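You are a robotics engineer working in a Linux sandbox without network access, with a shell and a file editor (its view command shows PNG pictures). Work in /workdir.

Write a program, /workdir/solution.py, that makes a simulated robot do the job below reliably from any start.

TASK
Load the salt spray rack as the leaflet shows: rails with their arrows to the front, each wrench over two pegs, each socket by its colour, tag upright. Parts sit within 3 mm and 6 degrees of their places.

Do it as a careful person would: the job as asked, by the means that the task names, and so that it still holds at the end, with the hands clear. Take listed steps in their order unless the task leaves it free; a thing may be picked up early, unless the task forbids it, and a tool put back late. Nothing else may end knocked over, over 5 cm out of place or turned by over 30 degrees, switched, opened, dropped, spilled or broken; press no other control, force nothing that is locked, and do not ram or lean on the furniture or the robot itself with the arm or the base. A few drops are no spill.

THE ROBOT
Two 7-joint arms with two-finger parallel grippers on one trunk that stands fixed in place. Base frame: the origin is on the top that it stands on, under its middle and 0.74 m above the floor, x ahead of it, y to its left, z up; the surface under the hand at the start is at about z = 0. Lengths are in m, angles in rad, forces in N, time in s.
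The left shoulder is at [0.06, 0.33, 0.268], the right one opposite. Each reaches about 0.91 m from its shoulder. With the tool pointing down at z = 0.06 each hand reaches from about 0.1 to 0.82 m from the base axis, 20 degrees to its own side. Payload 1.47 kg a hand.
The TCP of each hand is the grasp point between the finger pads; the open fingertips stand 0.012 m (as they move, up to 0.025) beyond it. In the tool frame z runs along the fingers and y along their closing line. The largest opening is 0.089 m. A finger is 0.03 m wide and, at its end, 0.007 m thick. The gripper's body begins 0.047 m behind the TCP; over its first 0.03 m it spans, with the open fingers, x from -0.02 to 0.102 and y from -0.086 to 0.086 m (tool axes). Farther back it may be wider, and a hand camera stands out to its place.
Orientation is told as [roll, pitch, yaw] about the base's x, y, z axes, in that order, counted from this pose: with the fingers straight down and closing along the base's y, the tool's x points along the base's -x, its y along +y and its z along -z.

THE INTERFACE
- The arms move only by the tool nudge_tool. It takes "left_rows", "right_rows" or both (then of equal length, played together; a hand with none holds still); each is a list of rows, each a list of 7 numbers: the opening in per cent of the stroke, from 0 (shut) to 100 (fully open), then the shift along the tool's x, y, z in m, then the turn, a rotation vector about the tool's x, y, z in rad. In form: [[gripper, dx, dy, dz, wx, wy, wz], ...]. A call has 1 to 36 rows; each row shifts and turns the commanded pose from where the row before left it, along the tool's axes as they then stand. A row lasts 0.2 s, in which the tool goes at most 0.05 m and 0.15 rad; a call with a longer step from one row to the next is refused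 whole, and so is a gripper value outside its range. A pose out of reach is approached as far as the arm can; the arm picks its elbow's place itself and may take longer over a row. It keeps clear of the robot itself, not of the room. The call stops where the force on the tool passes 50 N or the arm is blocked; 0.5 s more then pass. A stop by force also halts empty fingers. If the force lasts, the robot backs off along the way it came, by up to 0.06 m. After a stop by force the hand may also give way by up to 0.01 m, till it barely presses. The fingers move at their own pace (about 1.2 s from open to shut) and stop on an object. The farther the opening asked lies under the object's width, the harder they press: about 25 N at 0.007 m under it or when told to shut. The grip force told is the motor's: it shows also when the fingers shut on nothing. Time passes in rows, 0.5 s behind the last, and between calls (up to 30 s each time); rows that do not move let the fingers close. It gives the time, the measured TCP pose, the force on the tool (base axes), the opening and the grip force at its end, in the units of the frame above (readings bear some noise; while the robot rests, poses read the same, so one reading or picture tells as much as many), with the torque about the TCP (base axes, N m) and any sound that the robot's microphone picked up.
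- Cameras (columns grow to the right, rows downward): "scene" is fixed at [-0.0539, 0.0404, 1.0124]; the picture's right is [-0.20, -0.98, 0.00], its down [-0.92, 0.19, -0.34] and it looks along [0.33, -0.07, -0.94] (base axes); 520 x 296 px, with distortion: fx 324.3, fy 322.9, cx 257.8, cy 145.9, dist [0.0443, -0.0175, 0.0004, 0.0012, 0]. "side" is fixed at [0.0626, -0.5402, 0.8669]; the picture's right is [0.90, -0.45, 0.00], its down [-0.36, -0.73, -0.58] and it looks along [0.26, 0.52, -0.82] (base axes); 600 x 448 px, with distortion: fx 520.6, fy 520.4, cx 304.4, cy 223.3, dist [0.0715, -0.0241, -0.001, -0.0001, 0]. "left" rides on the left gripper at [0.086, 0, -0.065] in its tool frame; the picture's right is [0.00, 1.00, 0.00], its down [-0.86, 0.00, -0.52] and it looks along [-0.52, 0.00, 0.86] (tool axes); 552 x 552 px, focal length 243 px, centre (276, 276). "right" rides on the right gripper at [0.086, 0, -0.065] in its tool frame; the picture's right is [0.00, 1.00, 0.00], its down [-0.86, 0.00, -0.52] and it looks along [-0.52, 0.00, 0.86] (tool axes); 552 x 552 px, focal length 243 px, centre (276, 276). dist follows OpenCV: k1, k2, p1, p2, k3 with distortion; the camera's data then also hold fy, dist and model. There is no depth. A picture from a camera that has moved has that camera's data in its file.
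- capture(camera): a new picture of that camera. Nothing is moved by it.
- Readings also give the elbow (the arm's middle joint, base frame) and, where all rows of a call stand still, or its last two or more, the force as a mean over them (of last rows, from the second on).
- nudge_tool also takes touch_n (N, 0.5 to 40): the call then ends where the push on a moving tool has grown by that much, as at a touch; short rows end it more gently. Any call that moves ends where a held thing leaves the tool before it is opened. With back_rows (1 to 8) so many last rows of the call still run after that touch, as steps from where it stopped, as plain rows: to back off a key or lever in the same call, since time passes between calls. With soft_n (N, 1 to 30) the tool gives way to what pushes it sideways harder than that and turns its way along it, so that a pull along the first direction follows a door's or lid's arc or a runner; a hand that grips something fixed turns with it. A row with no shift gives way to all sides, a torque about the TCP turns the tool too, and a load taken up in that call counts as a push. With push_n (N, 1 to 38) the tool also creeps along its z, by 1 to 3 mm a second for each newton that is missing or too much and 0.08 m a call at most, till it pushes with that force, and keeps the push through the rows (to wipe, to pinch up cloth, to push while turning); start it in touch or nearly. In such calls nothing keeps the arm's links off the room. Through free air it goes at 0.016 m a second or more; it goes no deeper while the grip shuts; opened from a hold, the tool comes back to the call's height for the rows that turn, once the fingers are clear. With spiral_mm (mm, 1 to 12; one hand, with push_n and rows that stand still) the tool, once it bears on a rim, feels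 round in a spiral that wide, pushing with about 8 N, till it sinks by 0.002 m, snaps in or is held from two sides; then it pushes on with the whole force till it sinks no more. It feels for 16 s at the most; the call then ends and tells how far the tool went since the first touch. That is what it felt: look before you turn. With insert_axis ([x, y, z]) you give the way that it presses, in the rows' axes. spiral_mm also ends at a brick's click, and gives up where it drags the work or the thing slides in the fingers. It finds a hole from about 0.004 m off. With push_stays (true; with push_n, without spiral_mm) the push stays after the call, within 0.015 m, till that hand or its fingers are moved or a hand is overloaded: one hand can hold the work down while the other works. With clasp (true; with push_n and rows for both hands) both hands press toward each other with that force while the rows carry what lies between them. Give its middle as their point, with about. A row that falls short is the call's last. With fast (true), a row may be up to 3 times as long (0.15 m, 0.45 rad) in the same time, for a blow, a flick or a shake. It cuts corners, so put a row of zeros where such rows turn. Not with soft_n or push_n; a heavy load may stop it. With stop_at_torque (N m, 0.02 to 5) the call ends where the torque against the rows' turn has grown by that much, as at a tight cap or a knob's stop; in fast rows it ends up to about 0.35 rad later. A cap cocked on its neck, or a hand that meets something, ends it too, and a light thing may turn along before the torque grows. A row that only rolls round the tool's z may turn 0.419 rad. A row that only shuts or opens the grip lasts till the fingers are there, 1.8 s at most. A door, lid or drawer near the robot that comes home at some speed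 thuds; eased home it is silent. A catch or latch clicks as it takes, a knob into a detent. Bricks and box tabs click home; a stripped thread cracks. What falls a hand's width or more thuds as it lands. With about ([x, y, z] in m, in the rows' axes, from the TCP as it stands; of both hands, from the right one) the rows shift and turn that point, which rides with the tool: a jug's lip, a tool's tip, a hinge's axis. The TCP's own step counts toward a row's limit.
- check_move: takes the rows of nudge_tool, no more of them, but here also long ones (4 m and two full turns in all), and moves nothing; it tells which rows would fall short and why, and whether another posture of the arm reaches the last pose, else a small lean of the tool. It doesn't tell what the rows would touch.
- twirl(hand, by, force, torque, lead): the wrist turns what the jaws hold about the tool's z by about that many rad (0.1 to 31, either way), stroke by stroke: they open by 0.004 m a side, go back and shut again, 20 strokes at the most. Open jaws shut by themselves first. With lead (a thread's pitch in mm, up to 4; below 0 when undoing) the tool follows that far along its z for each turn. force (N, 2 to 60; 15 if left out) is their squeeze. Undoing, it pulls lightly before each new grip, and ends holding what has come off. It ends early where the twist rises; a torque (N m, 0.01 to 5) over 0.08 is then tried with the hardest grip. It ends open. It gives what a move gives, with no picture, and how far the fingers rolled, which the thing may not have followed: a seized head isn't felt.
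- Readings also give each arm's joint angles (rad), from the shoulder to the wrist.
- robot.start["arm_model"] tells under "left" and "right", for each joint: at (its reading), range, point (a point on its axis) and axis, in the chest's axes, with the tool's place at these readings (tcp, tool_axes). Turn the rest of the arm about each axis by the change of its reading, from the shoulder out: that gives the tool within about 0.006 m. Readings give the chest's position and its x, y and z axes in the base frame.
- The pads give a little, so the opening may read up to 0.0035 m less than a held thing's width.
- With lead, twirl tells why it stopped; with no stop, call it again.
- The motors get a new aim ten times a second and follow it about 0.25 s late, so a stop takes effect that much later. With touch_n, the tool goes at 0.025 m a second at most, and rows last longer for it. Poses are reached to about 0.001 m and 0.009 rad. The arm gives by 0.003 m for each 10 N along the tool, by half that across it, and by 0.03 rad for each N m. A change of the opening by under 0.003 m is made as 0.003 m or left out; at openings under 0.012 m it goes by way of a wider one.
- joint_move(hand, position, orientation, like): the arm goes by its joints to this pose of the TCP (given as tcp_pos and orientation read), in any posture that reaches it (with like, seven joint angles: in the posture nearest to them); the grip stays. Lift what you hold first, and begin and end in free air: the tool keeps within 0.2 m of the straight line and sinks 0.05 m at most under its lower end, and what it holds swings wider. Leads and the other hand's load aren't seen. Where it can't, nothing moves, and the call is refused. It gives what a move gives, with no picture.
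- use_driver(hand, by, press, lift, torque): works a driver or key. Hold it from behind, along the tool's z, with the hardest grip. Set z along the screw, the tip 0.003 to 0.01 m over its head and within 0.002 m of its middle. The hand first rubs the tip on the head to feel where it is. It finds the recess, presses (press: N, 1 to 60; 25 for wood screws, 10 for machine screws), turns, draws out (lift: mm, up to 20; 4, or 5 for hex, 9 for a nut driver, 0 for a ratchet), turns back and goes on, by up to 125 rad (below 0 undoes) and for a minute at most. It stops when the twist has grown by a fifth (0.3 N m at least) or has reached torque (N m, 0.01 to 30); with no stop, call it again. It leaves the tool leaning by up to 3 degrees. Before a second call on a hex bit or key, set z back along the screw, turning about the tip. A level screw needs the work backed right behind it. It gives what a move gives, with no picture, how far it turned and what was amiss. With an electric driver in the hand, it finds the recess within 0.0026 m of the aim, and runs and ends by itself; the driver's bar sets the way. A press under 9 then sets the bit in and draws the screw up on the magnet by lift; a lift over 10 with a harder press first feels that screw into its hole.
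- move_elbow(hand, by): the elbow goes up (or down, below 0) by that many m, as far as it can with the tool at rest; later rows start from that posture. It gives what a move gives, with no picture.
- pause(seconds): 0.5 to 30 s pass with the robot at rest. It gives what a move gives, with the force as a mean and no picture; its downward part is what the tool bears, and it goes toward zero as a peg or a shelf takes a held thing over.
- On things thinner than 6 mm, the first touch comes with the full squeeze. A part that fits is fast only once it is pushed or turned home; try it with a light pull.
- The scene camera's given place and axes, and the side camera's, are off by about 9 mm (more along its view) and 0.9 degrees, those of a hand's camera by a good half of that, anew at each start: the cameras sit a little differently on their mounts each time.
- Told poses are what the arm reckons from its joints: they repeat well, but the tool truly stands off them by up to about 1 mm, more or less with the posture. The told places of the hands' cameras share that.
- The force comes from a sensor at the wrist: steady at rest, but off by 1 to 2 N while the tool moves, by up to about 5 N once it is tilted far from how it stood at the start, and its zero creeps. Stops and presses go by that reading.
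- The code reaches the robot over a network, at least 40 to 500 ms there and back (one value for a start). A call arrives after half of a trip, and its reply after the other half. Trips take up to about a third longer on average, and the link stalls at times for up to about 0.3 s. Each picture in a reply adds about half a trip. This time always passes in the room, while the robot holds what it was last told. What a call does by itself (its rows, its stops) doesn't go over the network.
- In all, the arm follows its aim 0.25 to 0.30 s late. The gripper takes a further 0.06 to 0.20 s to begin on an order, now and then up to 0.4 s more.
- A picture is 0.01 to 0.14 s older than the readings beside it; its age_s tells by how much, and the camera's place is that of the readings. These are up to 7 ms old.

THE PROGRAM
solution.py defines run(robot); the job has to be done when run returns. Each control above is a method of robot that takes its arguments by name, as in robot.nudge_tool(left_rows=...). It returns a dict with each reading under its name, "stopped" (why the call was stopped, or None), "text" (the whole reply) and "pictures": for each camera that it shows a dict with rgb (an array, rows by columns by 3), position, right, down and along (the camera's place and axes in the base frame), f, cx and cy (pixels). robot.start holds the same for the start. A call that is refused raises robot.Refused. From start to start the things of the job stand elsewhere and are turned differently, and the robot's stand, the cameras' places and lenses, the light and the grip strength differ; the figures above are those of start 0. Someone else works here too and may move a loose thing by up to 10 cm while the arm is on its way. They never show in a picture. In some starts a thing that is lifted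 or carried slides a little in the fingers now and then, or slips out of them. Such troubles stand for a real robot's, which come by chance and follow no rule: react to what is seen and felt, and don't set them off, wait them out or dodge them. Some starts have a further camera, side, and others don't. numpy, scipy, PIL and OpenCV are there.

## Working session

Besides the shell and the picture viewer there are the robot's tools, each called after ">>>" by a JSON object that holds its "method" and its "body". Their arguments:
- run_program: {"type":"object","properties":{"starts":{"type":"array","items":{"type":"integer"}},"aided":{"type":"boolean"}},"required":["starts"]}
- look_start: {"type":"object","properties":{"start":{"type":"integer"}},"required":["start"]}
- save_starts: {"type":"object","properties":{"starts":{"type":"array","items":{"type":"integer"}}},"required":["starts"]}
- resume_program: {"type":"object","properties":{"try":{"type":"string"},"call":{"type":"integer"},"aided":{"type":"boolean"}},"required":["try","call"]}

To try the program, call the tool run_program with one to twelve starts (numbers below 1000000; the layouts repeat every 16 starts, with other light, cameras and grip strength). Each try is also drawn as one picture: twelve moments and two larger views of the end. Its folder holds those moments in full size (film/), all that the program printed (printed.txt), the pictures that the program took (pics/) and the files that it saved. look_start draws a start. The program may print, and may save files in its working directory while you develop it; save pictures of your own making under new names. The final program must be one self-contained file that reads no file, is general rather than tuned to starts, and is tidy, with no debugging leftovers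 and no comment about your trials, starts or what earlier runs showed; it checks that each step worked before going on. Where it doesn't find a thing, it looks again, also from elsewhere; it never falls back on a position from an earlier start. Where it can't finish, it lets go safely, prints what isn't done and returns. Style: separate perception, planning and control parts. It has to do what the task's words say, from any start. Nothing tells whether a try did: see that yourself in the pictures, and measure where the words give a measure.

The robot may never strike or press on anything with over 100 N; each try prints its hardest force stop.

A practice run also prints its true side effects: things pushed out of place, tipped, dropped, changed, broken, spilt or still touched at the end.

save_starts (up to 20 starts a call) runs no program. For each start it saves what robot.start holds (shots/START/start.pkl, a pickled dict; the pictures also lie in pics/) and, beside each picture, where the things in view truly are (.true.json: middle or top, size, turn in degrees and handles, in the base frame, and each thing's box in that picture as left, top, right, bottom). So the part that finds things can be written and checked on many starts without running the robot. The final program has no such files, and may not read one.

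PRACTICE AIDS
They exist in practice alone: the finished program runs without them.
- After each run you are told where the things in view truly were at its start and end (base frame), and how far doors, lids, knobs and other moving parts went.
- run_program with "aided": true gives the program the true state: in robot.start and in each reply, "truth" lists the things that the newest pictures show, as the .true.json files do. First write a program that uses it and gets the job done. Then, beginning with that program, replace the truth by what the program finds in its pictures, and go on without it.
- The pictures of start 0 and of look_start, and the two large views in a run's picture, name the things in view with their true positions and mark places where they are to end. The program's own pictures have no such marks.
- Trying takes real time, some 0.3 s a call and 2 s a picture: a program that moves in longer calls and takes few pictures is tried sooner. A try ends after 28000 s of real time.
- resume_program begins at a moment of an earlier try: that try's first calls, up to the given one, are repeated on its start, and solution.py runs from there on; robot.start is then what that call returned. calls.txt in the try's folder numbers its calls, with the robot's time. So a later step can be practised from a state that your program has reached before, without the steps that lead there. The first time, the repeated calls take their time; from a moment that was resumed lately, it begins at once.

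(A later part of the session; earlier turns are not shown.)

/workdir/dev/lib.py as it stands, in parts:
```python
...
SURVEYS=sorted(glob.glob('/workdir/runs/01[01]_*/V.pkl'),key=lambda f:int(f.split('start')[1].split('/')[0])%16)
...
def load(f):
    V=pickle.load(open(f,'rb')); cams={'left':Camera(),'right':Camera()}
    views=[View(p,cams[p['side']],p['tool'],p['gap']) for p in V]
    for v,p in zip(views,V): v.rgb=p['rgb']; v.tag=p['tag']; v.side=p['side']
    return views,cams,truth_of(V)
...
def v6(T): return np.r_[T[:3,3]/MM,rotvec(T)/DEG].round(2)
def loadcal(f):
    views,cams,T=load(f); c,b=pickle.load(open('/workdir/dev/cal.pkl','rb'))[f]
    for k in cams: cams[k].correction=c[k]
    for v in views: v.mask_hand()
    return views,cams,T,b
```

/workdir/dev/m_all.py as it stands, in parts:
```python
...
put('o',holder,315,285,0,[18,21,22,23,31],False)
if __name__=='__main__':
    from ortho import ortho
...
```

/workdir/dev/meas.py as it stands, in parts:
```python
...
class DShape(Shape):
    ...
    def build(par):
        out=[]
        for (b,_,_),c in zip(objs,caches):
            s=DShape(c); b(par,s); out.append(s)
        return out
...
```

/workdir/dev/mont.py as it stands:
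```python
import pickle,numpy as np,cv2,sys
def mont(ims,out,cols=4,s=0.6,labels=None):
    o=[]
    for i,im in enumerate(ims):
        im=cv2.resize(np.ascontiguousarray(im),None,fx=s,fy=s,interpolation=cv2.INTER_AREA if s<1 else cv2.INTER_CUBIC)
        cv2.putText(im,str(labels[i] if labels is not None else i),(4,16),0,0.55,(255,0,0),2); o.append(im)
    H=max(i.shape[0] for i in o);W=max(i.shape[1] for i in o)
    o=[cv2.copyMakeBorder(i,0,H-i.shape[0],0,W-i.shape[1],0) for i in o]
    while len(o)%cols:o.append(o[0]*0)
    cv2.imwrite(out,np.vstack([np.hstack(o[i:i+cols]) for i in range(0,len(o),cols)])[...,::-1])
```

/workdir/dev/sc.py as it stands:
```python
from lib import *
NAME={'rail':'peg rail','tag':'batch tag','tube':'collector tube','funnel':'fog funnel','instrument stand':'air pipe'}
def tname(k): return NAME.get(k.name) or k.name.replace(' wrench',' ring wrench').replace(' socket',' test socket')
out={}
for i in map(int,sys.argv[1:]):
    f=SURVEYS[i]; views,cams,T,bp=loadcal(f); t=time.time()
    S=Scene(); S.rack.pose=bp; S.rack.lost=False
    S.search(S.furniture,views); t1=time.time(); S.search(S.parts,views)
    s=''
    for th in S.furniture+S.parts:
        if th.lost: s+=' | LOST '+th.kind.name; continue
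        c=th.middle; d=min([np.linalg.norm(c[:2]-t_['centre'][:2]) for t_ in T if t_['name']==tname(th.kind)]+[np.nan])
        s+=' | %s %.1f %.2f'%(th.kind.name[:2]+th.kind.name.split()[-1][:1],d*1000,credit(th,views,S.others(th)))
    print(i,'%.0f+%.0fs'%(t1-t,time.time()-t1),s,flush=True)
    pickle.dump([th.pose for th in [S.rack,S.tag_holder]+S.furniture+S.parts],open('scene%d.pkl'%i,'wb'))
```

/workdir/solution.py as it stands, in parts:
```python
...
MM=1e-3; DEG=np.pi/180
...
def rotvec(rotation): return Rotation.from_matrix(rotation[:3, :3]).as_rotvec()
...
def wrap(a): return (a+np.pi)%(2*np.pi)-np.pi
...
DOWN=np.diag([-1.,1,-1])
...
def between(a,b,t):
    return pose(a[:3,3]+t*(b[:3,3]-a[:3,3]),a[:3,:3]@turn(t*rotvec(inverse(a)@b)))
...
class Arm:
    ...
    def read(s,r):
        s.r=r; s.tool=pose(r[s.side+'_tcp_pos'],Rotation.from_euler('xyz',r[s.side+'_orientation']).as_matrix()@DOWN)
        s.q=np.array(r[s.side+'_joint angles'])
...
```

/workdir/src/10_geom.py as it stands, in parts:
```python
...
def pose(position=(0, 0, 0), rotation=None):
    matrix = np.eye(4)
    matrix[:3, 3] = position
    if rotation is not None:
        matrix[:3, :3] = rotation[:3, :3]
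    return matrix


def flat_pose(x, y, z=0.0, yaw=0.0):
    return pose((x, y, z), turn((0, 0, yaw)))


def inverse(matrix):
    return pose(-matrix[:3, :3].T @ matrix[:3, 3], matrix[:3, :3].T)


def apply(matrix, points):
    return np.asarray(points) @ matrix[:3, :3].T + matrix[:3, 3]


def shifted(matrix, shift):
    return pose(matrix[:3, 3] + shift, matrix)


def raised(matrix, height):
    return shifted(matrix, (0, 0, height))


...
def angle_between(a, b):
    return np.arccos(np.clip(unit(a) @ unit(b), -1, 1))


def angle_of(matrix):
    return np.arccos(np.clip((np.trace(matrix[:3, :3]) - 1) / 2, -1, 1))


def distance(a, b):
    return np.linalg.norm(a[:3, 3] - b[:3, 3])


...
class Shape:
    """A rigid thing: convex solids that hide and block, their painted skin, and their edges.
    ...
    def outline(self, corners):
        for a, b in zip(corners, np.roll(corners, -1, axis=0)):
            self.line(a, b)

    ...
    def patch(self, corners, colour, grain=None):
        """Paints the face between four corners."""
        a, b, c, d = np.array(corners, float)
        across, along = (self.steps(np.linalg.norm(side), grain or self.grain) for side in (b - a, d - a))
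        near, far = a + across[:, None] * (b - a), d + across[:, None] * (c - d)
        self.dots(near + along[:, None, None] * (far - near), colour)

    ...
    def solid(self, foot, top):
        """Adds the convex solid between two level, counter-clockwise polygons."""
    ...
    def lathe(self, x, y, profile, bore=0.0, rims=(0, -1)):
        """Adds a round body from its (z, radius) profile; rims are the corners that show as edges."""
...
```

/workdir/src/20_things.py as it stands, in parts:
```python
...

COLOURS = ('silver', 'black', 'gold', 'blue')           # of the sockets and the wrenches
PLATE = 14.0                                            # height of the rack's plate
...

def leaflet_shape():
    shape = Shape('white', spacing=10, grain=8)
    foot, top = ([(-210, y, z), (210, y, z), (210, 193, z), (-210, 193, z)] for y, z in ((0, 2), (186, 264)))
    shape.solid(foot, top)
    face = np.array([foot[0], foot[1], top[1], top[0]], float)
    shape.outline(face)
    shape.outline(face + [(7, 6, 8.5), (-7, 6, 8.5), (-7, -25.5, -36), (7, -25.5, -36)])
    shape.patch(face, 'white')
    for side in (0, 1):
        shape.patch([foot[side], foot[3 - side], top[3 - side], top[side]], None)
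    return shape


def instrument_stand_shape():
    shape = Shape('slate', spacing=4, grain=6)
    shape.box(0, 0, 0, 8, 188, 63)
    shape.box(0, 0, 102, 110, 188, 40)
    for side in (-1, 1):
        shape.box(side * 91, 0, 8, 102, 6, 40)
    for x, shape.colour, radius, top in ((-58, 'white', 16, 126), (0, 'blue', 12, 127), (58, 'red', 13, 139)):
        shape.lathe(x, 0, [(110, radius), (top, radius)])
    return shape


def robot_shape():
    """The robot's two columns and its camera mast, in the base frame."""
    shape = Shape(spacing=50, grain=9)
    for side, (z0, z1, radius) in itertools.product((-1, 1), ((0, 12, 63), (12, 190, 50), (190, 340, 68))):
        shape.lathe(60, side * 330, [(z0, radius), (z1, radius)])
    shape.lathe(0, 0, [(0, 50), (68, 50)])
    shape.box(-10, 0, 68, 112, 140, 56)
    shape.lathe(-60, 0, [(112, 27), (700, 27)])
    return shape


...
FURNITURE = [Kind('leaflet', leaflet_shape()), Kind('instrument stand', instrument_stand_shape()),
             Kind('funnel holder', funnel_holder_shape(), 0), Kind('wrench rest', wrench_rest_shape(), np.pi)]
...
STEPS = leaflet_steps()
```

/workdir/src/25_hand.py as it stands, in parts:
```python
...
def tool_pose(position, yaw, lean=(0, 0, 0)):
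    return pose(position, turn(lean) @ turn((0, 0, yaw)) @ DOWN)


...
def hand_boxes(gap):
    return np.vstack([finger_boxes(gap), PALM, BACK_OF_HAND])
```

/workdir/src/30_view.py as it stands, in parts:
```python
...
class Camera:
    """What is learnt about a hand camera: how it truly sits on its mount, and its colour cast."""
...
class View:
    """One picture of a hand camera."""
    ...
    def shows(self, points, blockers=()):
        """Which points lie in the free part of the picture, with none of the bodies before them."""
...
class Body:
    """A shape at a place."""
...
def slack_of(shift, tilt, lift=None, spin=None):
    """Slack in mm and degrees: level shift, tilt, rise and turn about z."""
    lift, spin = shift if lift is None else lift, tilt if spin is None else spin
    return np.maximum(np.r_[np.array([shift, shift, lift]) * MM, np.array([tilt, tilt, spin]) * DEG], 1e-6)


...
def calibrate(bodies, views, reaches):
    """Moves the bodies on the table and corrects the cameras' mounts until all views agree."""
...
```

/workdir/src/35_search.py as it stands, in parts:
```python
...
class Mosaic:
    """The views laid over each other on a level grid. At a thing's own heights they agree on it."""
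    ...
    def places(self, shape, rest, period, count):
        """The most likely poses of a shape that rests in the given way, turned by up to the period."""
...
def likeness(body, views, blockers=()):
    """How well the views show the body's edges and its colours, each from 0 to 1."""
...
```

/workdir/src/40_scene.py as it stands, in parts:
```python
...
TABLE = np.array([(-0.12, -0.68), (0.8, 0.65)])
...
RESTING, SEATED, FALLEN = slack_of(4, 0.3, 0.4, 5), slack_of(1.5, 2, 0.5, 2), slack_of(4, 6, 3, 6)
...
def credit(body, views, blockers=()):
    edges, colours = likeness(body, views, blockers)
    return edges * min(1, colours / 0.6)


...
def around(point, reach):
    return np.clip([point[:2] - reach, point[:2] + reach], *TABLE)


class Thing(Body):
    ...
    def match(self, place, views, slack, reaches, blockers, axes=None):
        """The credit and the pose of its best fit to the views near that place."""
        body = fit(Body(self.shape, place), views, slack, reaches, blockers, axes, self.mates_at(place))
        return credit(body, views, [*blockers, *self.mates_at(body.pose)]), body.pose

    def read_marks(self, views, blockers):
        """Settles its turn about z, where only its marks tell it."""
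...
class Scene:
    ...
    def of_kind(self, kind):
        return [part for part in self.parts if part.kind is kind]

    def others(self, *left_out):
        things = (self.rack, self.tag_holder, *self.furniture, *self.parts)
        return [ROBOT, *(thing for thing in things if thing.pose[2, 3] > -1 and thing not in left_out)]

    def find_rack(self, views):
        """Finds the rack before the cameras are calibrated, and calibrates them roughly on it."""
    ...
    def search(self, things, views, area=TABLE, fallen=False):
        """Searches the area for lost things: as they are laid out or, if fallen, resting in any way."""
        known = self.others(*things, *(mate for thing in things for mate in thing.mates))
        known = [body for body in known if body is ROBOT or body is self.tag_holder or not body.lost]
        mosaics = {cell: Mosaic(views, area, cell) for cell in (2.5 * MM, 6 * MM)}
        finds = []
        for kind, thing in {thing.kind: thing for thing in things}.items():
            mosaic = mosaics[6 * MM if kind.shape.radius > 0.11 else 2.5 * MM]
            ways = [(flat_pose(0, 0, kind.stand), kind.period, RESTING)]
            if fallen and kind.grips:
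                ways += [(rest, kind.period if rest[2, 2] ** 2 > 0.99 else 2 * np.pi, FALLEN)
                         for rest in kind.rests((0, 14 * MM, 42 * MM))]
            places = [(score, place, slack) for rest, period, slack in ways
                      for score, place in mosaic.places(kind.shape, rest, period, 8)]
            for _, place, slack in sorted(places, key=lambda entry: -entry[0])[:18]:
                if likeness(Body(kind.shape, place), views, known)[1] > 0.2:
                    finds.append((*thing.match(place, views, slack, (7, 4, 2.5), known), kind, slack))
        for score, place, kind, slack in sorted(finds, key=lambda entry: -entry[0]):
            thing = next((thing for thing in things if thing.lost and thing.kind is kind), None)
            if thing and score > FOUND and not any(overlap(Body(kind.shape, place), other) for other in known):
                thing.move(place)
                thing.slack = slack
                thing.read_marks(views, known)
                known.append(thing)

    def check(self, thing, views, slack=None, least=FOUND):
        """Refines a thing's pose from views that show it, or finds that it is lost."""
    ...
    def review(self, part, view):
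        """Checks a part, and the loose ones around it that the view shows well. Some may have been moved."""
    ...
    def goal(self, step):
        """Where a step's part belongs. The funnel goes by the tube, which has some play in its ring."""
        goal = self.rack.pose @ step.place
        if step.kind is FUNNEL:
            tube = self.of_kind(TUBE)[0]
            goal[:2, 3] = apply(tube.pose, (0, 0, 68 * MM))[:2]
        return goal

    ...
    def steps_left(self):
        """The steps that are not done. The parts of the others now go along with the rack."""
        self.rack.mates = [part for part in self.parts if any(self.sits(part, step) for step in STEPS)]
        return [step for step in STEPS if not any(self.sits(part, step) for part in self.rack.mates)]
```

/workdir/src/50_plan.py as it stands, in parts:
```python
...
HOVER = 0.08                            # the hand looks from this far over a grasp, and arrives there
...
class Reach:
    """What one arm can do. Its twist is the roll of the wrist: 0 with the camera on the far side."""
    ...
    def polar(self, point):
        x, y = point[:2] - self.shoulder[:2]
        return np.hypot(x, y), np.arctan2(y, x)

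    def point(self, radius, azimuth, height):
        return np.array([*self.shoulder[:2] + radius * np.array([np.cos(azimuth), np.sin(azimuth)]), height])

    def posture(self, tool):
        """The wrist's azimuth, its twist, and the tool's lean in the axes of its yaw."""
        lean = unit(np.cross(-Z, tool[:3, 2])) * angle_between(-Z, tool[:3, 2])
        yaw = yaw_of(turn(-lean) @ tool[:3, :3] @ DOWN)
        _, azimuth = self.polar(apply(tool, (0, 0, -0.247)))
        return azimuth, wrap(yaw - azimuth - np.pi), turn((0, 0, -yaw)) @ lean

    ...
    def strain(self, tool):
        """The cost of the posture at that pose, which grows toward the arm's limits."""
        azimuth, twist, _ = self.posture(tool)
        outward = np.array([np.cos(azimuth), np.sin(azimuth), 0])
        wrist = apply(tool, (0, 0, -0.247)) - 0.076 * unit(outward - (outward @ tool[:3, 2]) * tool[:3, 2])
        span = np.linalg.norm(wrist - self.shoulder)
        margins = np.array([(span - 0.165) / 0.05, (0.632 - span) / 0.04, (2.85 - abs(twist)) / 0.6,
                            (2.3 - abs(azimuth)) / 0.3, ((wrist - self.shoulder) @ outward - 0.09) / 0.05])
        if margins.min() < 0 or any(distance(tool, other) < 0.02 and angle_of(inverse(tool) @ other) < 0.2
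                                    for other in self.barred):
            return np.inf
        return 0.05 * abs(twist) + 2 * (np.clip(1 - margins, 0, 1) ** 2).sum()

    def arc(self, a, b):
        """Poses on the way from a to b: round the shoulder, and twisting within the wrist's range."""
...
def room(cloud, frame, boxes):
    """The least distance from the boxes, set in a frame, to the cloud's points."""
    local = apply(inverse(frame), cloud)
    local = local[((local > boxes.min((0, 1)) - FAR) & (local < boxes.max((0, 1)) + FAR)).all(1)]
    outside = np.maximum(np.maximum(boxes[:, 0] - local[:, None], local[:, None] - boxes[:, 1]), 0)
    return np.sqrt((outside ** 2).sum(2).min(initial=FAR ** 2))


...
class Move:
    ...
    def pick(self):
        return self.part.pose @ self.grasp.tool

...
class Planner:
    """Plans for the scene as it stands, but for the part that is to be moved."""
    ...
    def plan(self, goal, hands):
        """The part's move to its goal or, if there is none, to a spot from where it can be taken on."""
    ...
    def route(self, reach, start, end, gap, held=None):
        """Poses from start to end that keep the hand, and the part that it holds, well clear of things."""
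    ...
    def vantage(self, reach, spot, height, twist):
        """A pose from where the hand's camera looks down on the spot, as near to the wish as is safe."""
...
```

View /workdir/v/a.png

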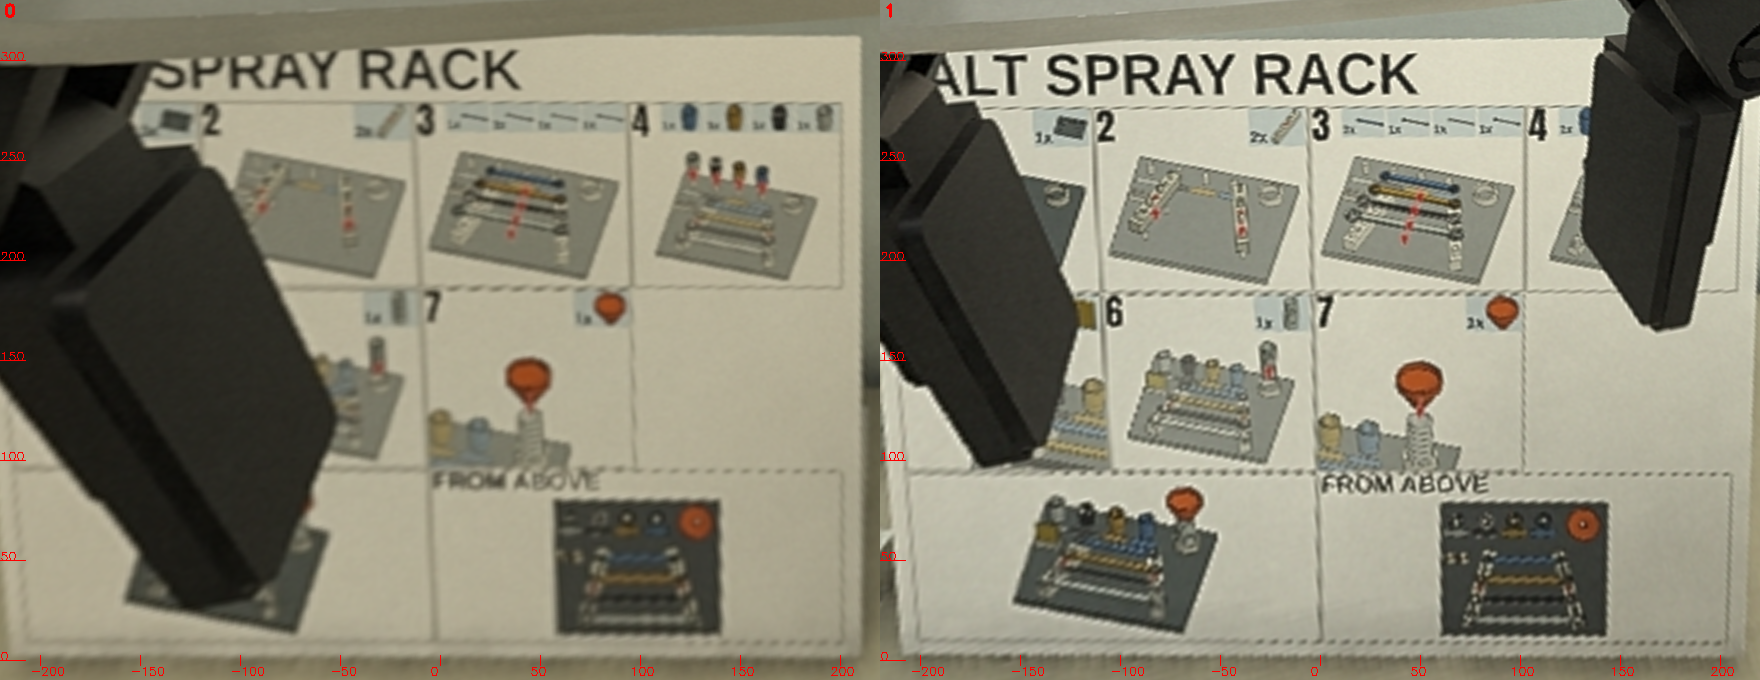

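```bash
cd /workdir; python3 - <<'E'
s=open('src/20_things.py').read()
i=s.index('def leaflet_shape'); j=s.index('def instrument_stand_shape')
s=s[:i]+'''def leaflet_shape():
    shape = Shape('white', spacing=10, grain=8)
    foot, top = ([(-210, y, z), (210, y, z), (210, 193, z), (-210, 193, z)] for y, z in ((0, 2), (186, 264)))
    shape.solid(foot, top)
    shape.outline([foot[0], foot[1], top[1], top[0]])
    shape.patch([foot[0], foot[1], top[1], top[0]], 'white')
    for side in (0, 1):
        shape.patch([foot[side], foot[3 - side], top[3 - side], top[side]], None)
    shape.spacing = 5
    for picture in ([(60, 12), (143, 12), (143, 79), (60, 79)], [(-153, 28), (-70, 14), (-52, 63), (-135, 75)]):
        corners = np.array([(x, 0.579 * up, 2 + 0.815 * up) for x, up in picture])
        shape.outline(corners)
        shape.patch(corners, 'black')
    return shape


'''+s[j:]
open('src/20_things.py','w').write(s)
s=open('src/40_scene.py').read()
s=s.replace("thing.match(place, views, slack, (7, 4, 2.5), known)","thing.match(place, views, slack, reaches, known)")
s=s.replace("            ways = [(flat_pose(0, 0, kind.stand), kind.period, RESTING)]\n","            reaches = np.geomspace(2.8 * mosaic.cell / MM, 2.5, 4)\n            ways = [(flat_pose(0, 0, kind.stand), kind.period, RESTING)]\n")
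open('src/40_scene.py','w').write(s)
E
cd dev; cat > q.py <<'E'
from lib import *
K=FURNITURE[0]
for i in range(15):
    views,cams,T,bp=loadcal(SURVEYS[i]); t=[t for t in T if t['name']=='leaflet']
    P=flat_pose(*t[0]['centre'][:2],0,t[0]['yaw']*DEG)@flat_pose(0,-0.096,0) if t else pose(); o=''
    M=Mosaic(views,TABLE,0.006)
    for s,p in M.places(K.shape,pose(),2*np.pi,3):
        b=fit(Body(K.shape,p),views,RESTING,np.geomspace(17,2.5,4)); o+=' | %.2f %s %s'%(s,v6(inverse(P)@b.pose)[[0,1,5]].round(),np.round(likeness(b,views),2))
    print(i,o)
E
python3 q.py
```

```text
0  | 0.57 [ 0. -4. -0.] [0.56 0.69] | 0.38 [-201.  206.  173.] [0.34 0.5 ] | 0.37 [360. 210. 171.] [0.11 0.  ]
1  | 0.60 [-0.  2. -1.] [0.59 0.69] | 0.40 [ 17. 108. 170.] [0.21 0.33] | 0.38 [ 43.   8. 178.] [0.31 0.07]
2  | 0.57 [ 0. -1. -1.] [0.59 0.67] | 0.37 [  -3.   77. -175.] [0.24 0.55] | 0.35 [-230. -607.   -1.] [0.51 0.33]
3  | 0.65 [-3. -0. -0.] [0.57 0.72] | 0.40 [  -1.  104. -180.] [0.41 0.43] | 0.39 [  -1.   47. -178.] [0.22 0.59]
4  | 0.63 [-1.  0. -0.] [0.56 0.59] | 0.37 [-476. -585.    0.] [0.51 0.31] | 0.36 [-237. -584.   -0.] [0.68 0.29]
5  | 0.56 [ 554. -147.  -87.] [0.63 0.72] | 0.35 [ 656. -145.   86.] [0.17 0.  ] | 0.34 [ 600. -189.   77.] [0.26 0.23]
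6  | 0.54 [-0. -2. -0.] [0.67 0.7 ] | 0.35 [ 615. -106.   92.] [0.07 0.  ] | 0.35 [  -2.   83. -173.] [0.18 0.88]
7  | 0.52 [-1. -1. -1.] [0.61 0.63] | 0.34 [  9.  81. 178.] [0.18 1.  ] | 0.34 [ 561. -129.   90.] [0.05 0.  ]
8  | 0.57 [-1. -2. -0.] [0.58 0.64] | 0.35 [209.   2.   2.] [0.27 0.46] | 0.34 [135. -66.  85.] [0.17 0.36]
9  | 0.64 [ 0. -3. -0.] [0.59 0.72] | 0.41 [  6.  70. 177.] [0.18 0.41] | 0.38 [209.   7.   7.] [0.25 0.43]
10  | 0.62 [-1. -4. -0.] [0.58 0.69] | 0.42 [   1.   77. -179.] [0.21 0.39] | 0.40 [587. -66.  89.] [0.32 0.04]
11  | 0.57 [ 0. -2. -1.] [0.62 0.69] | 0.37 [  55. -274.    6.] [0.2 0.2] | 0.35 [ 13.  95. 178.] [0.31 0.  ]
12  | 0.57 [-1. -2. -1.] [0.55 0.68] | 0.44 [ -13.   37. -166.] [0.2  0.32] | 0.38 [  47.    4. -178.] [0.29 0.13]
13  | 0.62 [-1. -1. -0.] [0.67 0.69] | 0.41 [  2.  97. 176.] [0.34 0.36] | 0.35 [209.  14.  13.] [0.25 0.48]
14  | 0.57 [ 1. -2. -0.] [0.53 0.67] | 0.39 [  -1.   61. -172.] [0.18 0.4 ] | 0.37 [ 20. -79.   6.] [0.21 0.27]
```

```bash
cd /workdir/dev; export OMP_NUM_THREADS=1 OPENBLAS_NUM_THREADS=1; (python3 sc.py 0 1 2 3 4 5 6 7 > o1.txt &  python3 sc.py 8 9 10 11 12 13 14 > o2.txt; wait); grep -c LOST o1.txt o2.txt
cat > pl.py <<'E'
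from lib import *
def scene_of(i):
    S=Scene()
    for th,p in zip([S.rack,S.tag_holder]+S.furniture+S.parts,pickle.load(open('/workdir/dev/scene%d.pkl'%i,'rb'))): th.pose=p; th.lost=False
    return S
if __name__=='__main__':
  for i in map(int,sys.argv[1:]):
    S=scene_of(i); R=[Reach('left'),Reach('right')]; now=[tool_pose((.3,.52,.33),np.pi/2),tool_pose((.32,-.52,.36),-np.pi/2)]; act=1; out=[]; t=time.time()
    while left:=S.steps_left():
        step=left[0]; hands=[(R[k],now[k],1.0*(k!=act)) for k in (0,1)]
        ms=[(m,P) for p in S.of_kind(step.kind) if p not in S.rack.mates for P in [Planner(S,p)] if (m:=P.plan(S.goal(step),hands))]
        if not ms: out.append('NO PLAN '+step.name); break
        m,P=min(ms,key=lambda e:e[0].cost); act=R.index(m.reach)
        r1=P.route(m.reach,now[act],raised(m.pick,HOVER),m.grasp.gap); r2=P.route(m.reach,raised(m.pick,HOVER),raised(m.place,HOVER),m.grasp.width,inverse(m.grasp.tool))
        mr=min(room(P.cloud,x,hand_boxes(m.grasp.gap)) for x in r1+r2); st=max(m.reach.strain(x) for x in r1+r2)
        out.append('%s%s %s c%.1f l%.0f g%.0f r%.0f/%.0f tw%.1f/%.1f h%.2f/%.2f %.0f %.1f'%(step.name[:2]+step.name.split()[-1][0],'' if m.final else ' RELAY','LR'[act],m.cost,angle_between(m.pick[:3,2],-Z)/DEG,(m.grasp.gap-m.grasp.width)/MM,
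           *[room(P.cloud,x,hand_boxes(m.grasp.gap))/MM for x in (m.pick,m.place)],m.reach.posture(m.pick)[1],m.reach.posture(m.place)[1],max(x[2,3] for x in r1[2:]),max(x[2,3] for x in r2),mr/MM,st)) 
        if not(m.cost>3 or mr<0.02 or st>2.5 or angle_between(m.pick[:3,2],-Z)>.1 or not m.final): out.pop()
        now[act]=raised(m.place,HOVER); m.part.mates=[]; m.part.pose=m.goal
    print(i,'%.0fs'%(time.time()-t),'\n    '.join(out),flush=True)
E
(python3 pl.py 0 1 2 3 4 5 6 7 > o1.txt 2>&1 &  python3 pl.py 8 9 10 11 12 13 14 > o2.txt 2>&1; wait); cat o1.txt o2.txt
```

```text
o1.txt:0
o2.txt:0
0 17s bls R c0.9 l15 g13 r31/10 tw-0.2/-0.4 h0.13/0.14 34 0.0
    tut R c1.6 l15 g13 r11/28 tw-1.1/-0.6 h0.15/0.21 21 0.1
    fuf R c2.2 l30 g13 r26/25 tw-1.7/-1.0 h0.16/0.20 31 0.1
1 10s ler R c2.0 l15 g13 r18/8 tw-0.8/0.5 h0.34/0.13 40 0.1
    blw R c2.8 l15 g13 r12/20 tw0.3/2.4 h0.13/0.14 40 0.2
    gow R c2.4 l15 g13 r6/8 tw0.6/-0.4 h0.14/0.14 40 0.2
    siw R c3.3 l15 g6 r17/8 tw0.5/-0.3 h0.14/0.14 40 0.0
2 7s rir R c2.2 l15 g13 r14/8 tw-1.1/1.2 h0.13/0.13 40 0.1
3 9s blw R c1.7 l15 g13 r12/20 tw0.0/0.6 h0.13/0.14 40 0.0
    gow R c2.6 l14 g13 r6/8 tw0.3/-2.3 h0.14/0.14 40 0.2
    siw L c3.8 l1 g6 r16/8 tw1.5/-0.4 h0.14/0.14 40 1.5
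4 11s blw R c2.4 l15 g13 r11/20 tw-0.0/2.4 h0.13/0.14 40 0.2
    gow R c2.7 l15 g13 r7/8 tw0.3/2.3 h0.14/0.14 40 0.2
    siw R c4.2 l15 g6 r17/8 tw0.1/2.2 h0.14/0.14 40 0.1
    tut L c1.1 l15 g13 r19/25 tw0.1/0.0 h0.15/0.16 40 0.0
    fuf L c0.6 l15 g13 r40/27 tw-0.0/0.0 h0.16/0.21 40 0.0
5 12s ler R c2.0 l15 g13 r14/8 tw-0.7/0.2 h0.34/0.13 40 0.1
    siw R c2.2 l15 g6 r17/8 tw0.1/-0.5 h0.13/0.14 40 0.0
    tut L c0.8 l15 g13 r40/28 tw-0.4/0.1 h0.15/0.16 40 0.1
6 8s 
7 10s sis L c1.0 l15 g13 r14/14 tw-0.0/-0.1 h0.13/0.14 40 0.0
    gos L c0.8 l16 g13 r24/10 tw-0.0/0.3 h0.13/0.14 40 0.0
8 16s tut R c2.0 l15 g13 r26/25 tw-1.2/0.0 h0.15/0.16 12 0.1
    fuf R c0.8 l15 g13 r37/27 tw-1.3/-0.4 h0.16/0.21 25 0.1
9 13s gow R c4.0 l15 g13 r6/8 tw0.1/0.4 h0.13/0.14 40 0.0
    gos L c0.9 l15 g13 r36/14 tw0.1/-0.4 h0.13/0.14 40 0.0
    bls L c0.8 l15 g13 r26/14 tw-0.7/-0.8 h0.13/0.14 40 0.0
    fuf R c1.9 l15 g13 r40/27 tw-1.3/-0.3 h0.14/0.21 34 0.1
10 8s ler L c2.8 l15 g13 r11/8 tw0.0/0.3 h0.30/0.17 40 0.1
    sis R c2.4 l15 g13 r23/12 tw-2.1/-1.2 h0.34/0.14 21 0.1
    bls R c0.8 l15 g13 r37/12 tw-0.3/0.2 h0.13/0.14 40 0.0
    fuf L c2.1 l30 g13 r40/25 tw-0.4/0.9 h0.16/0.20 40 0.0
11 7s 
12 14s ler R c5.6 l0 g6 r2/6 tw-1.0/-1.3 h0.34/0.12 33 0.1
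    gow L c2.3 l15 g13 r7/8 tw1.2/-0.7 h0.13/0.14 40 0.2
    tut R c2.0 l15 g13 r26/26 tw-1.8/-1.0 h0.15/0.16 19 0.1
    fuf L c1.3 l0 g13 r18/28 tw-0.7/0.1 h0.17/0.26 19 0.0
13 12s blw R c2.1 l15 g13 r12/20 tw0.4/0.9 h0.13/0.14 40 0.0
    gow R c2.0 l15 g13 r7/8 tw0.6/0.9 h0.14/0.14 40 0.0
    blw R c3.4 l15 g13 r7/7 tw0.2/1.0 h0.14/0.14 40 0.0
    siw R c2.7 l15 g6 r16/8 tw0.5/1.0 h0.14/0.14 40 0.1
    sis R c0.8 l15 g13 r25/14 tw0.1/0.6 h0.14/0.14 40 0.1
    bls R c0.8 l15 g13 r22/14 tw0.1/0.9 h0.13/0.14 40 0.0
    tut R c0.8 l15 g13 r22/28 tw-1.2/-0.1 h0.15/0.16 18 0.1
14 17s gow L c2.2 l15 g13 r7/8 tw1.2/-0.7 h0.13/0.14 34 0.1
    fuf L c0.7 l15 g13 r40/27 tw-0.8/0.3 h0.16/0.21 24 0.0
```

```bash
cd /workdir; python3 - <<'E'
s=open('src/50_plan.py').read()
s=s.replace('''        margins = np.array([(span - 0.165) / 0.05, (0.632 - span) / 0.04, (2.85 - abs(twist)) / 0.6,
                            (2.3 - abs(azimuth)) / 0.3, ((wrist - self.shoulder) @ outward - 0.09) / 0.05])
''','''        forearm = np.linspace(self.shoulder, apply(tool, (0, 0, -0.247)), 12)[:, :2]
        margins = np.array([(span - 0.165) / 0.02, (0.632 - span) / 0.04, (2.85 - abs(twist)) / 0.6,
                            (2.3 - abs(azimuth)) / 0.3, ((wrist - self.shoulder) @ outward - 0.09) / 0.04,
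                            (np.linalg.norm(forearm - MAST, axis=1).min() - 0.12) / 0.05,
                            (np.linalg.norm(forearm - self.shoulder[:2] * (1, -1), axis=1).min() - 0.19) / 0.08])
''')
open('src/50_plan.py','w').write(s)
s=open('src/20_things.py').read()
s=s.replace("    shape.lathe(-60, 0, [(112, 27), (700, 27)])","    shape.lathe(*MAST / MM, [(112, 27), (700, 27)])")
s=s.replace("COLOURS = (","MAST = np.array([-60, 0]) * MM\nCOLOURS = (")
open('src/20_things.py','w').write(s)
E
cat > src/60_arm.py <<'E'


# ======================================================================================
# Control 1: one arm
# ======================================================================================

class Trouble(Exception):
    """Something has not worked out; the step is to be tried anew."""


class Arm:
    def __init__(self, robot, side):
        self.robot, self.side, self.reach, self.camera = robot, side, Reach(side), Camera()
        self.opening = STROKE           # as asked; it is 0 while the hand holds a part
        self.read(robot.start)

    def read(self, reply):
        """Takes the readings from a reply, and gives the reason why its call was stopped, if any."""
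        position, orientation, self.gap, self.force, self.joints = (
            np.array(reply[f'{self.side}_{name}'])
            for name in ('tcp_pos', 'orientation', 'finger_gap', 'wrist_force', 'joint angles'))
        self.tool = pose(position, Rotation.from_euler('xyz', orientation).as_matrix() @ DOWN)
        return reply.get('stopped')

    def row(self, here, there):
        step = inverse(here) @ there
        return [float(value) for value in (100 * min(self.opening / STROKE, 1), *step[:3, 3], *rotvec(step))]

    def try_path(self, path, stride=0.045, **guards):
        """Moves the tool through the poses, and gives the reason if it was stopped on the way."""
        stations = [self.tool]
        for there in path:
            here = stations[-1]
            count = int(max(distance(here, there) / stride, angle_of(inverse(here) @ there) / 0.14)) + 1
            stations += [between(here, there, (k + 1) / count) for k in range(count)]
        stations += [stations[-1]] * 2
        rows = [self.row(here, there) for here, there in zip(stations, stations[1:])]
        for first in range(0, len(rows), 36):
            if stopped := self.read(self.robot.nudge_tool(**{f'{self.side}_rows': rows[first:first + 36]}, **guards)):
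                return stopped

    def follow(self, path, stride=0.045, **guards):
        if stopped := self.try_path(path, stride, **guards):
            raise Trouble(f'the {self.side} hand was stopped: {stopped}')

    def settle_at(self, tool):
        """Goes to a pose nearby, and takes out what the motors leave of the way."""
        for _ in range(3):
            self.follow([tool], 0.015)
            if distance(self.tool, tool) < 0.3 * MM and angle_of(inverse(self.tool) @ tool) < 0.17 * DEG:
                break

    def open_to(self, opening):
        self.opening = opening
        self.read(self.robot.nudge_tool(**{f'{self.side}_rows': [self.row(self.tool, self.tool)]}))

    def can_follow(self, path):
        stations = [self.tool, *path[::len(path) // 30 + 1], path[-1]]
        try:
            reply = self.robot.check_move(**{f'{self.side}_rows': [*map(self.row, stations, stations[1:])]})
        except self.robot.Refused:
            return True
        return 'fall short' not in reply['text']

    @property
    def askew(self):
        """Whether the elbow has wandered far out of the upright plane through shoulder and hand."""
        return abs(self.joints[2]) > 0.9 or abs(self.joints[4]) > 0.9

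    def straighten(self, position, twist):
        """Goes through free air to a pose with the tool upright, and puts the elbow up in its plane."""
        _, azimuth = self.reach.polar(position)
        like = [-self.reach.sign * azimuth, -0.4, 0, 2.1, 0, 1.45, self.reach.sign * twist]
        try:
            self.read(self.robot.joint_move(hand=self.side, position=[*map(float, position)], like=[*map(float, like)],
                                            orientation=[0, 0, float(wrap(azimuth + np.pi + twist))]))
        except self.robot.Refused:
            self.follow(self.reach.arc(self.tool, self.reach.tool(position, azimuth, twist)))

    def look(self):
        picture = self.robot.capture(camera=self.side)['pictures'][self.side]
        return View(picture, self.camera, self.tool, self.gap)
E
cat > src/70_job.py <<'E'


# ======================================================================================
# Control 2: the job
# ======================================================================================

# Where each hand waits (x, y, z, twist), and from where it surveys the table (x, y, yaw in degrees).
PARKS = {'left': (0.30, 0.54, 0.35, -2.2), 'right': (0.32, -0.52, 0.36, 2.2)}
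SURVEYS = {'left': ((0.36, -0.12, 15), (0.42, 0.16, 45), (0.38, 0.32, 90), (0.32, 0.40, 180), (0.28, 0.08, 180),
                    (0.13, 0.08, 150)),
           'right': ((0.38, -0.36, -80), (0.32, -0.28, 180))}
IN_HAND = np.array([3 * MM, 0.3 * MM, 3 * MM, 0.5 * DEG, 6 * DEG, 0.5 * DEG])   # slack along the tool's axes
TRIES = 8


class Job:
    def __init__(self, robot):
        self.arms = [Arm(robot, 'left'), Arm(robot, 'right')]
        self.arm = self.arms[0]         # the one at work; the other one is parked
        self.scene = Scene()
        self.held = None                # the move under way, once its part is in the hand

    # ---- getting about

    def travel(self, tool, planner=None, held=None):
        planner = planner or Planner(self.scene)
        self.arm.follow(planner.route(self.arm.reach, self.arm.tool, tool, max(self.arm.gap, self.arm.opening), held))

    def park(self):
        *position, twist = PARKS[self.arm.side]
        self.travel(self.arm.reach.tool(position, self.arm.reach.polar(position)[1], twist))

    def use(self, arm):
        if arm is not self.arm:
            self.park()
            self.arm = arm

    def straighten(self):
        reach = self.arm.reach
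        azimuth, twist, _ = reach.posture(self.arm.tool)
        azimuth, twist = reach.sign * np.clip(reach.sign * azimuth, -0.9, 0.3), np.clip(twist, -2, 2)
        position = reach.point(0.36, azimuth, 0.35)
        self.travel(reach.tool(position, azimuth, twist))
        self.arm.straighten(position, twist)

    # ---- looking

    def look_at(self, spot, heights, twists):
        views, planner = [], Planner(self.scene)
        for height, twist in zip(heights, twists):
            if (tool := planner.vantage(self.arm.reach, spot, height, twist)) is not None:
                self.travel(tool, planner)
                views.append(self.arm.look())
        return views

    def survey(self, arm, shift=(0, 0)):
        self.use(arm)
        arm.opening, views = STROKE, []
        for x, y, yaw in SURVEYS[arm.side]:
            self.travel(tool_pose((x + shift[0], y + shift[1], 0.31), yaw * DEG))
            views.append(arm.look())
        return views

    def begin(self):
        """Raises both hands, calibrates their cameras on the rack and finds all things."""
        left, right = self.arms
        for arm in (right, left):
            radius, azimuth = arm.reach.polar(arm.tool[:3, 3])
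            arm.follow([pose(arm.reach.point(min(radius, 0.42), azimuth, 0.36), arm.tool)])
        right.straighten(np.array(PARKS['right'][:3]), PARKS['right'][3])
        left.straighten(np.array([0.36, 0.1, 0.36]), -2.2)
        scene = self.scene
        for shift in ((0, 0), (0.03, -0.03), (0, 0.04)):
            views = self.survey(left, shift)
            scene.find_rack(views)
            if scene.rack.lost:
                continue
            views += self.look_at(scene.rack.middle, (0.15, 0.19, 0.15), (1.75, 0, -1.9))
            views += self.survey(right, shift)
            views += self.look_at(scene.rack.middle, (0.15, 0.19, 0.15), (-1.9, 0, 1.75))
            calibrate([scene.rack], views, (12, 8, 5, 3, 2, 2))
            if all(credit(scene.rack, [view]) > FOUND for view in views if view.shows(scene.rack.skin).mean() > 0.5):
                scene.search(scene.furniture, views)
                scene.search(scene.parts, views)
                return
        raise Trouble('the rack was not found')

    def find(self, thing):
        """Searches for a lost thing: around its last place first, and then all over the table."""
        def lost():
            return [other for other in (self.scene.rack, *self.scene.parts) if other.lost]

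        if thing.pose[2, 3] > -1:
            spot = thing.middle
            if self.arm.reach.polar(spot)[0] > 0.62:
                self.use(min(self.arms, key=lambda arm: arm.reach.polar(spot)[0]))
            self.arm.opening = STROKE
            twist = np.clip(self.arm.reach.posture(self.arm.tool)[1], -1.9, 1.9)
            views = self.look_at(spot, (0.19, 0.19, 0.19), np.linspace(1, -1, 3) * np.copysign(1.9, twist))
            if views:
                self.scene.search(lost(), views, around(spot, 0.22), fallen=True)
        if thing.lost:
            views = [view for arm in sorted(self.arms, key=lambda arm: arm is not self.arm) for view in self.survey(arm)]
            self.scene.search(lost(), views, fallen=True)
        if thing.lost:
            raise Trouble(f'the {thing.kind.name} was not found')

    # ---- one part

    def plan(self, step, parts):
        hands = [(arm.reach, arm.tool, 0.4 * (arm is not self.arm)) for arm in self.arms]
        moves = [move for part in parts if (move := Planner(self.scene, part).plan(self.scene.goal(step), hands))]
        if not moves:
            raise Trouble(f'no way was found to take the {step.name} to its place')
        return min(moves, key=lambda move: move.cost + 10 * (not move.final))

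    def feasible(self, move, planner):
        """Asks the robot whether its arm can go the whole way. If not, the pose in question is barred."""
        arm, grasp = self.arm, move.grasp
        pick, place = raised(move.pick, HOVER), raised(move.place, HOVER)
        for second_go in (False, True):
            if second_go or (arm.askew and distance(arm.tool, pick) > 0.02):
                self.straighten()
            there = [*planner.route(arm.reach, arm.tool, pick, grasp.gap), move.pick, move.pick]
            onward = [*planner.route(arm.reach, pick, place, grasp.width, inverse(grasp.tool)), move.place]
            if arm.can_follow(there + onward):
                return True
        arm.reach.barred.append(move.place if arm.can_follow(there) else move.pick)
        return False

    def approach(self, step):
        """Brings a hand over one of the step's parts, and gives the move as planned on a look from there."""
        scene, looked = self.scene, False
        for _ in range(10):
            parts = [part for part in scene.of_kind(step.kind) if part not in scene.rack.mates]
            for thing in (scene.rack, *parts):
                if thing.lost:
                    self.find(thing)
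                    return None
            move = self.plan(step, [move.part] if looked else parts)
            hover = raised(move.pick, HOVER)
            if looked and distance(self.arm.tool, hover) < 0.012 and angle_of(inverse(hover) @ self.arm.tool) < 0.3:
                return move
            self.use(next(arm for arm in self.arms if arm.reach is move.reach))
            planner = Planner(scene)
            if looked := self.feasible(move, Planner(scene, move.part)):
                self.arm.opening = move.grasp.gap
                self.travel(hover, planner)
                view = self.arm.look()
                scene.review(move.part, view)
                if not move.part.lost:
                    move.part.read_marks([view], scene.others(move.part))
        raise Trouble(f'the {step.name} could not be approached')

    def pick(self, move):
        """Takes the part, and gives its pose in the tool's frame."""
        arm, part = self.arm, move.part
        if abs(arm.opening - move.grasp.gap) > MM:
            arm.open_to(move.grasp.gap)
        arm.follow([raised(move.pick, HOVER * 0.9), raised(move.pick, 4 * MM)], 0.005, touch_n=6)
        arm.follow([move.pick], 0.002, touch_n=6)
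        arm.open_to(0)
        if not -4 * MM < arm.gap - move.grasp.width < 2.5 * MM or arm.gap < 1.2 * MM:
            arm.open_to(min(max(move.grasp.gap, arm.gap + 8 * MM), STROKE))
            part.lost = True
            raise Trouble(f'the fingers did not close on the {part.kind.name}')
        self.held, part.mates = move, []
        place = shifted(part.pose, arm.tool[:3, 1] * (arm.tool[:3, 1] @ (arm.tool[:3, 3] - move.pick[:3, 3])))
        score, place = part.match(place, [arm.look()], part.slack / 2, NEAR, self.scene.others(part))
        return inverse(arm.tool) @ place

    def in_hand(self, part, view, held):
        """The part's pose in the tool's frame, as the view shows it: it may have slid in the fingers."""
        tool = self.arm.tool
        score, place = part.match(tool @ held, [view], IN_HAND, WIDE, (), tool)
        if score < GONE:
            raise Trouble(f'the {part.kind.name} is not seen in the hand')
        part.pose = place
        return inverse(tool) @ place

    def put(self, move, step, held):
        arm, part, scene = self.arm, move.part, self.scene
        turned = inverse(scene.goal(step)) @ move.goal
        depth = step.depth if move.final else 0
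        self.travel(raised(move.goal @ inverse(held), HOVER), Planner(scene, part), held)
        for _ in range(8):
            view = arm.look()
            held = self.in_hand(part, view, held)
            if move.final:
                scene.check(scene.rack, [view], slack_of(3, 0.3, 0.7, 2))
                if scene.rack.lost:
                    raise Trouble('the rack is not in its place')
                move.goal = scene.goal(step) @ turned
            ready = raised(move.goal, depth + 5 * MM)
            error = apply(part.pose, part.shape.corners) - apply(ready, part.shape.corners)
            if np.abs(error[:, :2]).max() > 0.7 * MM or np.abs(error[:, 2]).max() > 2 * MM:
                above = raised(ready, max(0, part.pose[2, 3] - ready[2, 3])) @ inverse(held)
                if distance(above, arm.tool) > 4 * MM:
                    arm.follow([above], 0.015)
                arm.settle_at(ready @ inverse(held))
                continue
            seat = move.goal @ inverse(held)
            arm.try_path([raised(seat, depth + 3 * MM), raised(seat, -0.7 * MM)], 0.0015, touch_n=5)
            if arm.gap < 1.2 * MM:
                raise Trouble(f'the {part.kind.name} has left the hand')
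            if arm.tool[2, 3] - seat[2, 3] < 3 * MM:
                part.pose = move.goal
                return
            arm.follow([raised(seat, depth + 9 * MM)], 0.005)
        raise Trouble(f'the {step.name} did not go onto its place')

    def let_go(self, move):
        """Opens the hand, lifts it and checks where the part has stayed."""
        arm, part, scene = self.arm, move.part, self.scene
        arm.open_to(move.grasp.gap)
        self.held = None
        arm.follow([raised(arm.tool, 0.03)], 0.008)
        arm.opening = STROKE
        arm.follow([raised(arm.tool, HOVER - 0.03)], 0.025)
        view = arm.look()
        if move.final:
            scene.rack.mates.append(part)
            scene.check(scene.rack, [view], slack_of(3, 0.3, 0.7, 2))
        scene.check(part, [view], SEATED)
        part.slack = RESTING

    def recover(self):
        """Lets go of what the hand may hold, where that is safe, and lifts the hand clear."""
        arm, move = self.arm, self.held
        if move:
            move.part.pose, move.part.lost, self.held = arm.tool @ inverse(move.grasp.tool), True, None
            arm.open_to(move.grasp.gap)
        arm.try_path([raised(arm.tool, max(0.01, 0.14 - arm.tool[2, 3]))], 0.015)

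    def do(self, step):
        if move := self.approach(step):
            held = self.pick(move)
            self.arm.follow([raised(self.arm.tool, 0.02)], 0.007)
            self.arm.follow([raised(self.arm.tool, HOVER - 0.02)], 0.025)
            self.put(move, step, held)
            self.let_go(move)

    def inspect(self):
        """Looks the loaded rack over from three sides."""
        scene = self.scene
        views = self.look_at(scene.rack.middle, (0.2, 0.2, 0.2), (1.9, 0, -1.9))
        scene.check(scene.rack, views)
        for part in scene.parts:
            scene.check(part, views, SEATED)

    def load(self):
        tries, inspected = dict.fromkeys(STEPS, 0), False
        while (steps := self.scene.steps_left()) or not inspected:
            try:
                if steps:
                    step, inspected = steps[0], False
                    tries[step] += 1
                    if tries[step] > TRIES:
                        return
                    self.do(step)
                else:
                    inspected = True
                    self.inspect()
            except Trouble as trouble:
                print(f'Trying again: {trouble}.')
                self.recover()


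def run(robot):
    job = Job(robot)
    try:
        job.begin()
        job.load()
        job.park()
    except (Trouble, robot.Refused) as trouble:
        print(f'Stopped: {trouble}.')
        job.recover()
    steps = job.scene.steps_left()
    print('Not done: ' + ', '.join(step.name for step in steps) if steps else 'The rack is loaded.')
E
cat > dev/debug_tail.py <<'E'


# ---------------- DEBUG TAIL ----------------
import pickle as _pickle, time as _time, traceback as _tb, builtins as _bi
np.set_printoptions(precision=2, suppress=True, linewidth=200)
_LOG = []; _REC = []; _STATE = {'t': 0.0, 'truth': {}, 'n': 0}
def _log(*a):
    line = '[%d %.1f] ' % (_STATE['n'], _STATE['t']) + ' '.join(str(x) for x in a); _LOG.append(line)
    if _STATE.get('echo'): _bi.print(line)
def print(*a):
    _log('PRINT', *a); _bi.print('[%d]' % _STATE['n'], *[str(x)[:150] for x in a])
def _v6(T): return np.r_[T[:3, 3] / MM, rotvec(T) / DEG].round(2)
def _d6(a, b, c=(0, 0, 0)): return np.r_[(apply(b, c) - apply(a, c)) / MM, rotvec(b[:3, :3] @ a[:3, :3].T) / DEG].round(2)
class _Robot:
    def __init__(s, r): s.r, s.start, s.Refused = r, r.start, r.Refused; _REC.append(('start', {}, s.strip(r.start)))
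    def strip(s, rep):
        rep = dict(rep); rep['pictures'] = {k: {a: b for a, b in v.items() if a != 'rgb'} for k, v in (rep.get('pictures') or {}).items()}; return rep
    def __getattr__(s, name):
        def call(**kw):
            _STATE['n'] += 1
            try: rep = getattr(s.r, name)(**kw)
            except s.Refused as e:
                _log('REFUSED', name, e); _REC.append((name, kw, str(e))); raise
            _REC.append((name, kw, s.strip(rep))); _STATE['t'] = rep.get('time_s', _STATE['t'])
            if rep.get('stopped'): _log('STOPPED', name, rep['stopped'], [(k, rep[k]) for k in rep if 'wrist_' in k and (k.split('_')[0] + '_rows') in kw])
            if name == 'check_move' and 'fall short' in rep['text']: _log('CHECK', rep['text'][:400])
            return rep
        return call
def _wrap(cls, name, after=None, before=None):
    f = getattr(cls, name)
    def g(*a, **k):
        b = before(*a, **k) if before else None
        r = f(*a, **k)
        if after: after(r, b, *a, **k)
        return r
    setattr(cls, name, g)
_wrap(Thing, 'match', lambda r, b, s, place, views, slack, reaches, bl, axes=None: len(views) == 1 and _STATE.get('quiet') != 1 and _log('   match', s.kind.name, '%.2f' % r[0], len(reaches), _d6(place, r[1], s.shape.middle) if axes is None else ('tool', _d6(inverse(axes) @ place, inverse(axes) @ r[1], s.shape.middle))))
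def _q(v):
    _STATE['quiet'] = v
_wrap(Scene, 'search', lambda r, b, s, things, *a, **k: (_q(0), _log('search', [(t.kind.name, 'LOST' if t.lost else _v6(t.pose).round().tolist()) for t in things])), lambda *a, **k: _q(1))
_wrap(Job, 'plan', lambda m, b, s, step, parts: _log('plan', step.name, m.reach.sign, 'final' if m.final else 'RELAY', 'cost %.2f gap %.0f' % (m.cost, m.grasp.gap / MM), 'lean %.0f/%.0f' % tuple(angle_between(x[:3, 2], -Z) / DEG for x in (m.pick, m.place)), 'tw %.1f/%.1f' % tuple(m.reach.posture(x)[1] for x in (m.pick, m.place)), m.pick[:3, 3].round(3).tolist()))
_wrap(Job, 'pick', lambda h, b, s, m: _log('picked', m.part.kind.name, 'gap %.1f/%.1f' % (s.arm.gap / MM, m.grasp.width / MM), 'held-plan', _d6(inverse(m.grasp.tool), h, m.part.shape.middle), 'F', s.arm.force, 'q', s.arm.joints))
_wrap(Arm, 'try_path', lambda r, b, s, path, stride=0.045, **g: (stride < 0.016 or r or distance(s.tool, path[-1]) > 0.003) and _log('   path', s.side, g or '', 'err', _d6(path[-1], s.tool), 'F', s.force, 'gap %.1f' % (s.gap / MM)))
_wrap(Arm, 'straighten', lambda r, b, s, *a: _log('straighten', s.side, b, s.joints), lambda s, *a: s.joints)
def _off(s, part):
    return min((_d6(pose(), inverse(s.scene.rack.pose @ st.place) @ part.pose, part.shape.middle) for st in STEPS if st.kind is part.kind), key=lambda d: np.linalg.norm(d[:3]))
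_wrap(Job, 'let_go', lambda r, b, s, m: _log('let go', m.part.kind.name, 'LOST' if m.part.lost else _off(s, m.part)))
_wrap(Job, 'inspect', lambda r, b, s: [_log('inspect', p.kind.name, 'LOST' if p.lost else _off(s, p)) for p in s.scene.parts])
_wrap(Job, 'begin', lambda r, b, s: _log('begin', [_v6(a.camera.correction) for a in s.arms], _v6(s.scene.rack.pose)))
_run = run
def run(robot):
    t0 = _time.process_time()
    try: _run(_Robot(robot))
    except Exception:
        _log(_tb.format_exc()); _bi.print(_tb.format_exc()[-700:])
    finally:
        _log('cpu %.0f' % (_time.process_time() - t0))
        if not _STATE.get('replay'):
            open('log.txt', 'w').write('\n'.join(_LOG) + '\n'); _pickle.dump(_REC, open('rec.pkl', 'wb'))
E
cat > build.sh <<'E'
#!/bin/bash
# build.sh [debug]
cd /workdir; cat src/*.py > solution.py
if [ "$1" = debug ]; then cat dev/debug_tail.py >> solution.py; fi
python3 -c "exec(open('solution.py').read())" && wc -l solution.py
E
chmod +x build.sh; ./build.sh debug; ls runs/010_start0/pics | head -5; head -12 runs/010_start0/calls.txt; cat runs/010_start0/pics/$(ls runs/010_start0/pics | grep json | grep -v true | tail -1)
```

```text
1662 solution.py
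000_left.json
000_left.png
000_right.json
000_right.png
000_scene.json
1 2.2 s nudge_tool
2 3.7 s nudge_tool
3 7.5 s joint_move
4 8.8 s joint_move
5 11.6 s nudge_tool
6 11.9 s capture
7 14.9 s nudge_tool
8 15.3 s capture
9 18.1 s nudge_tool
10 18.4 s capture
11 22.5 s nudge_tool
12 22.8 s capture
{"position": [0.1802, -0.0066, 0.2155], "right": [0.328, 0.9447, 0.0003], "down": [0.81, -0.2814, 0.5144], "along": [0.4861, -0.1686, -0.8575], "f": 243.2, "cx": 276.0, "cy": 276.0, "age_s": 0.024}
```

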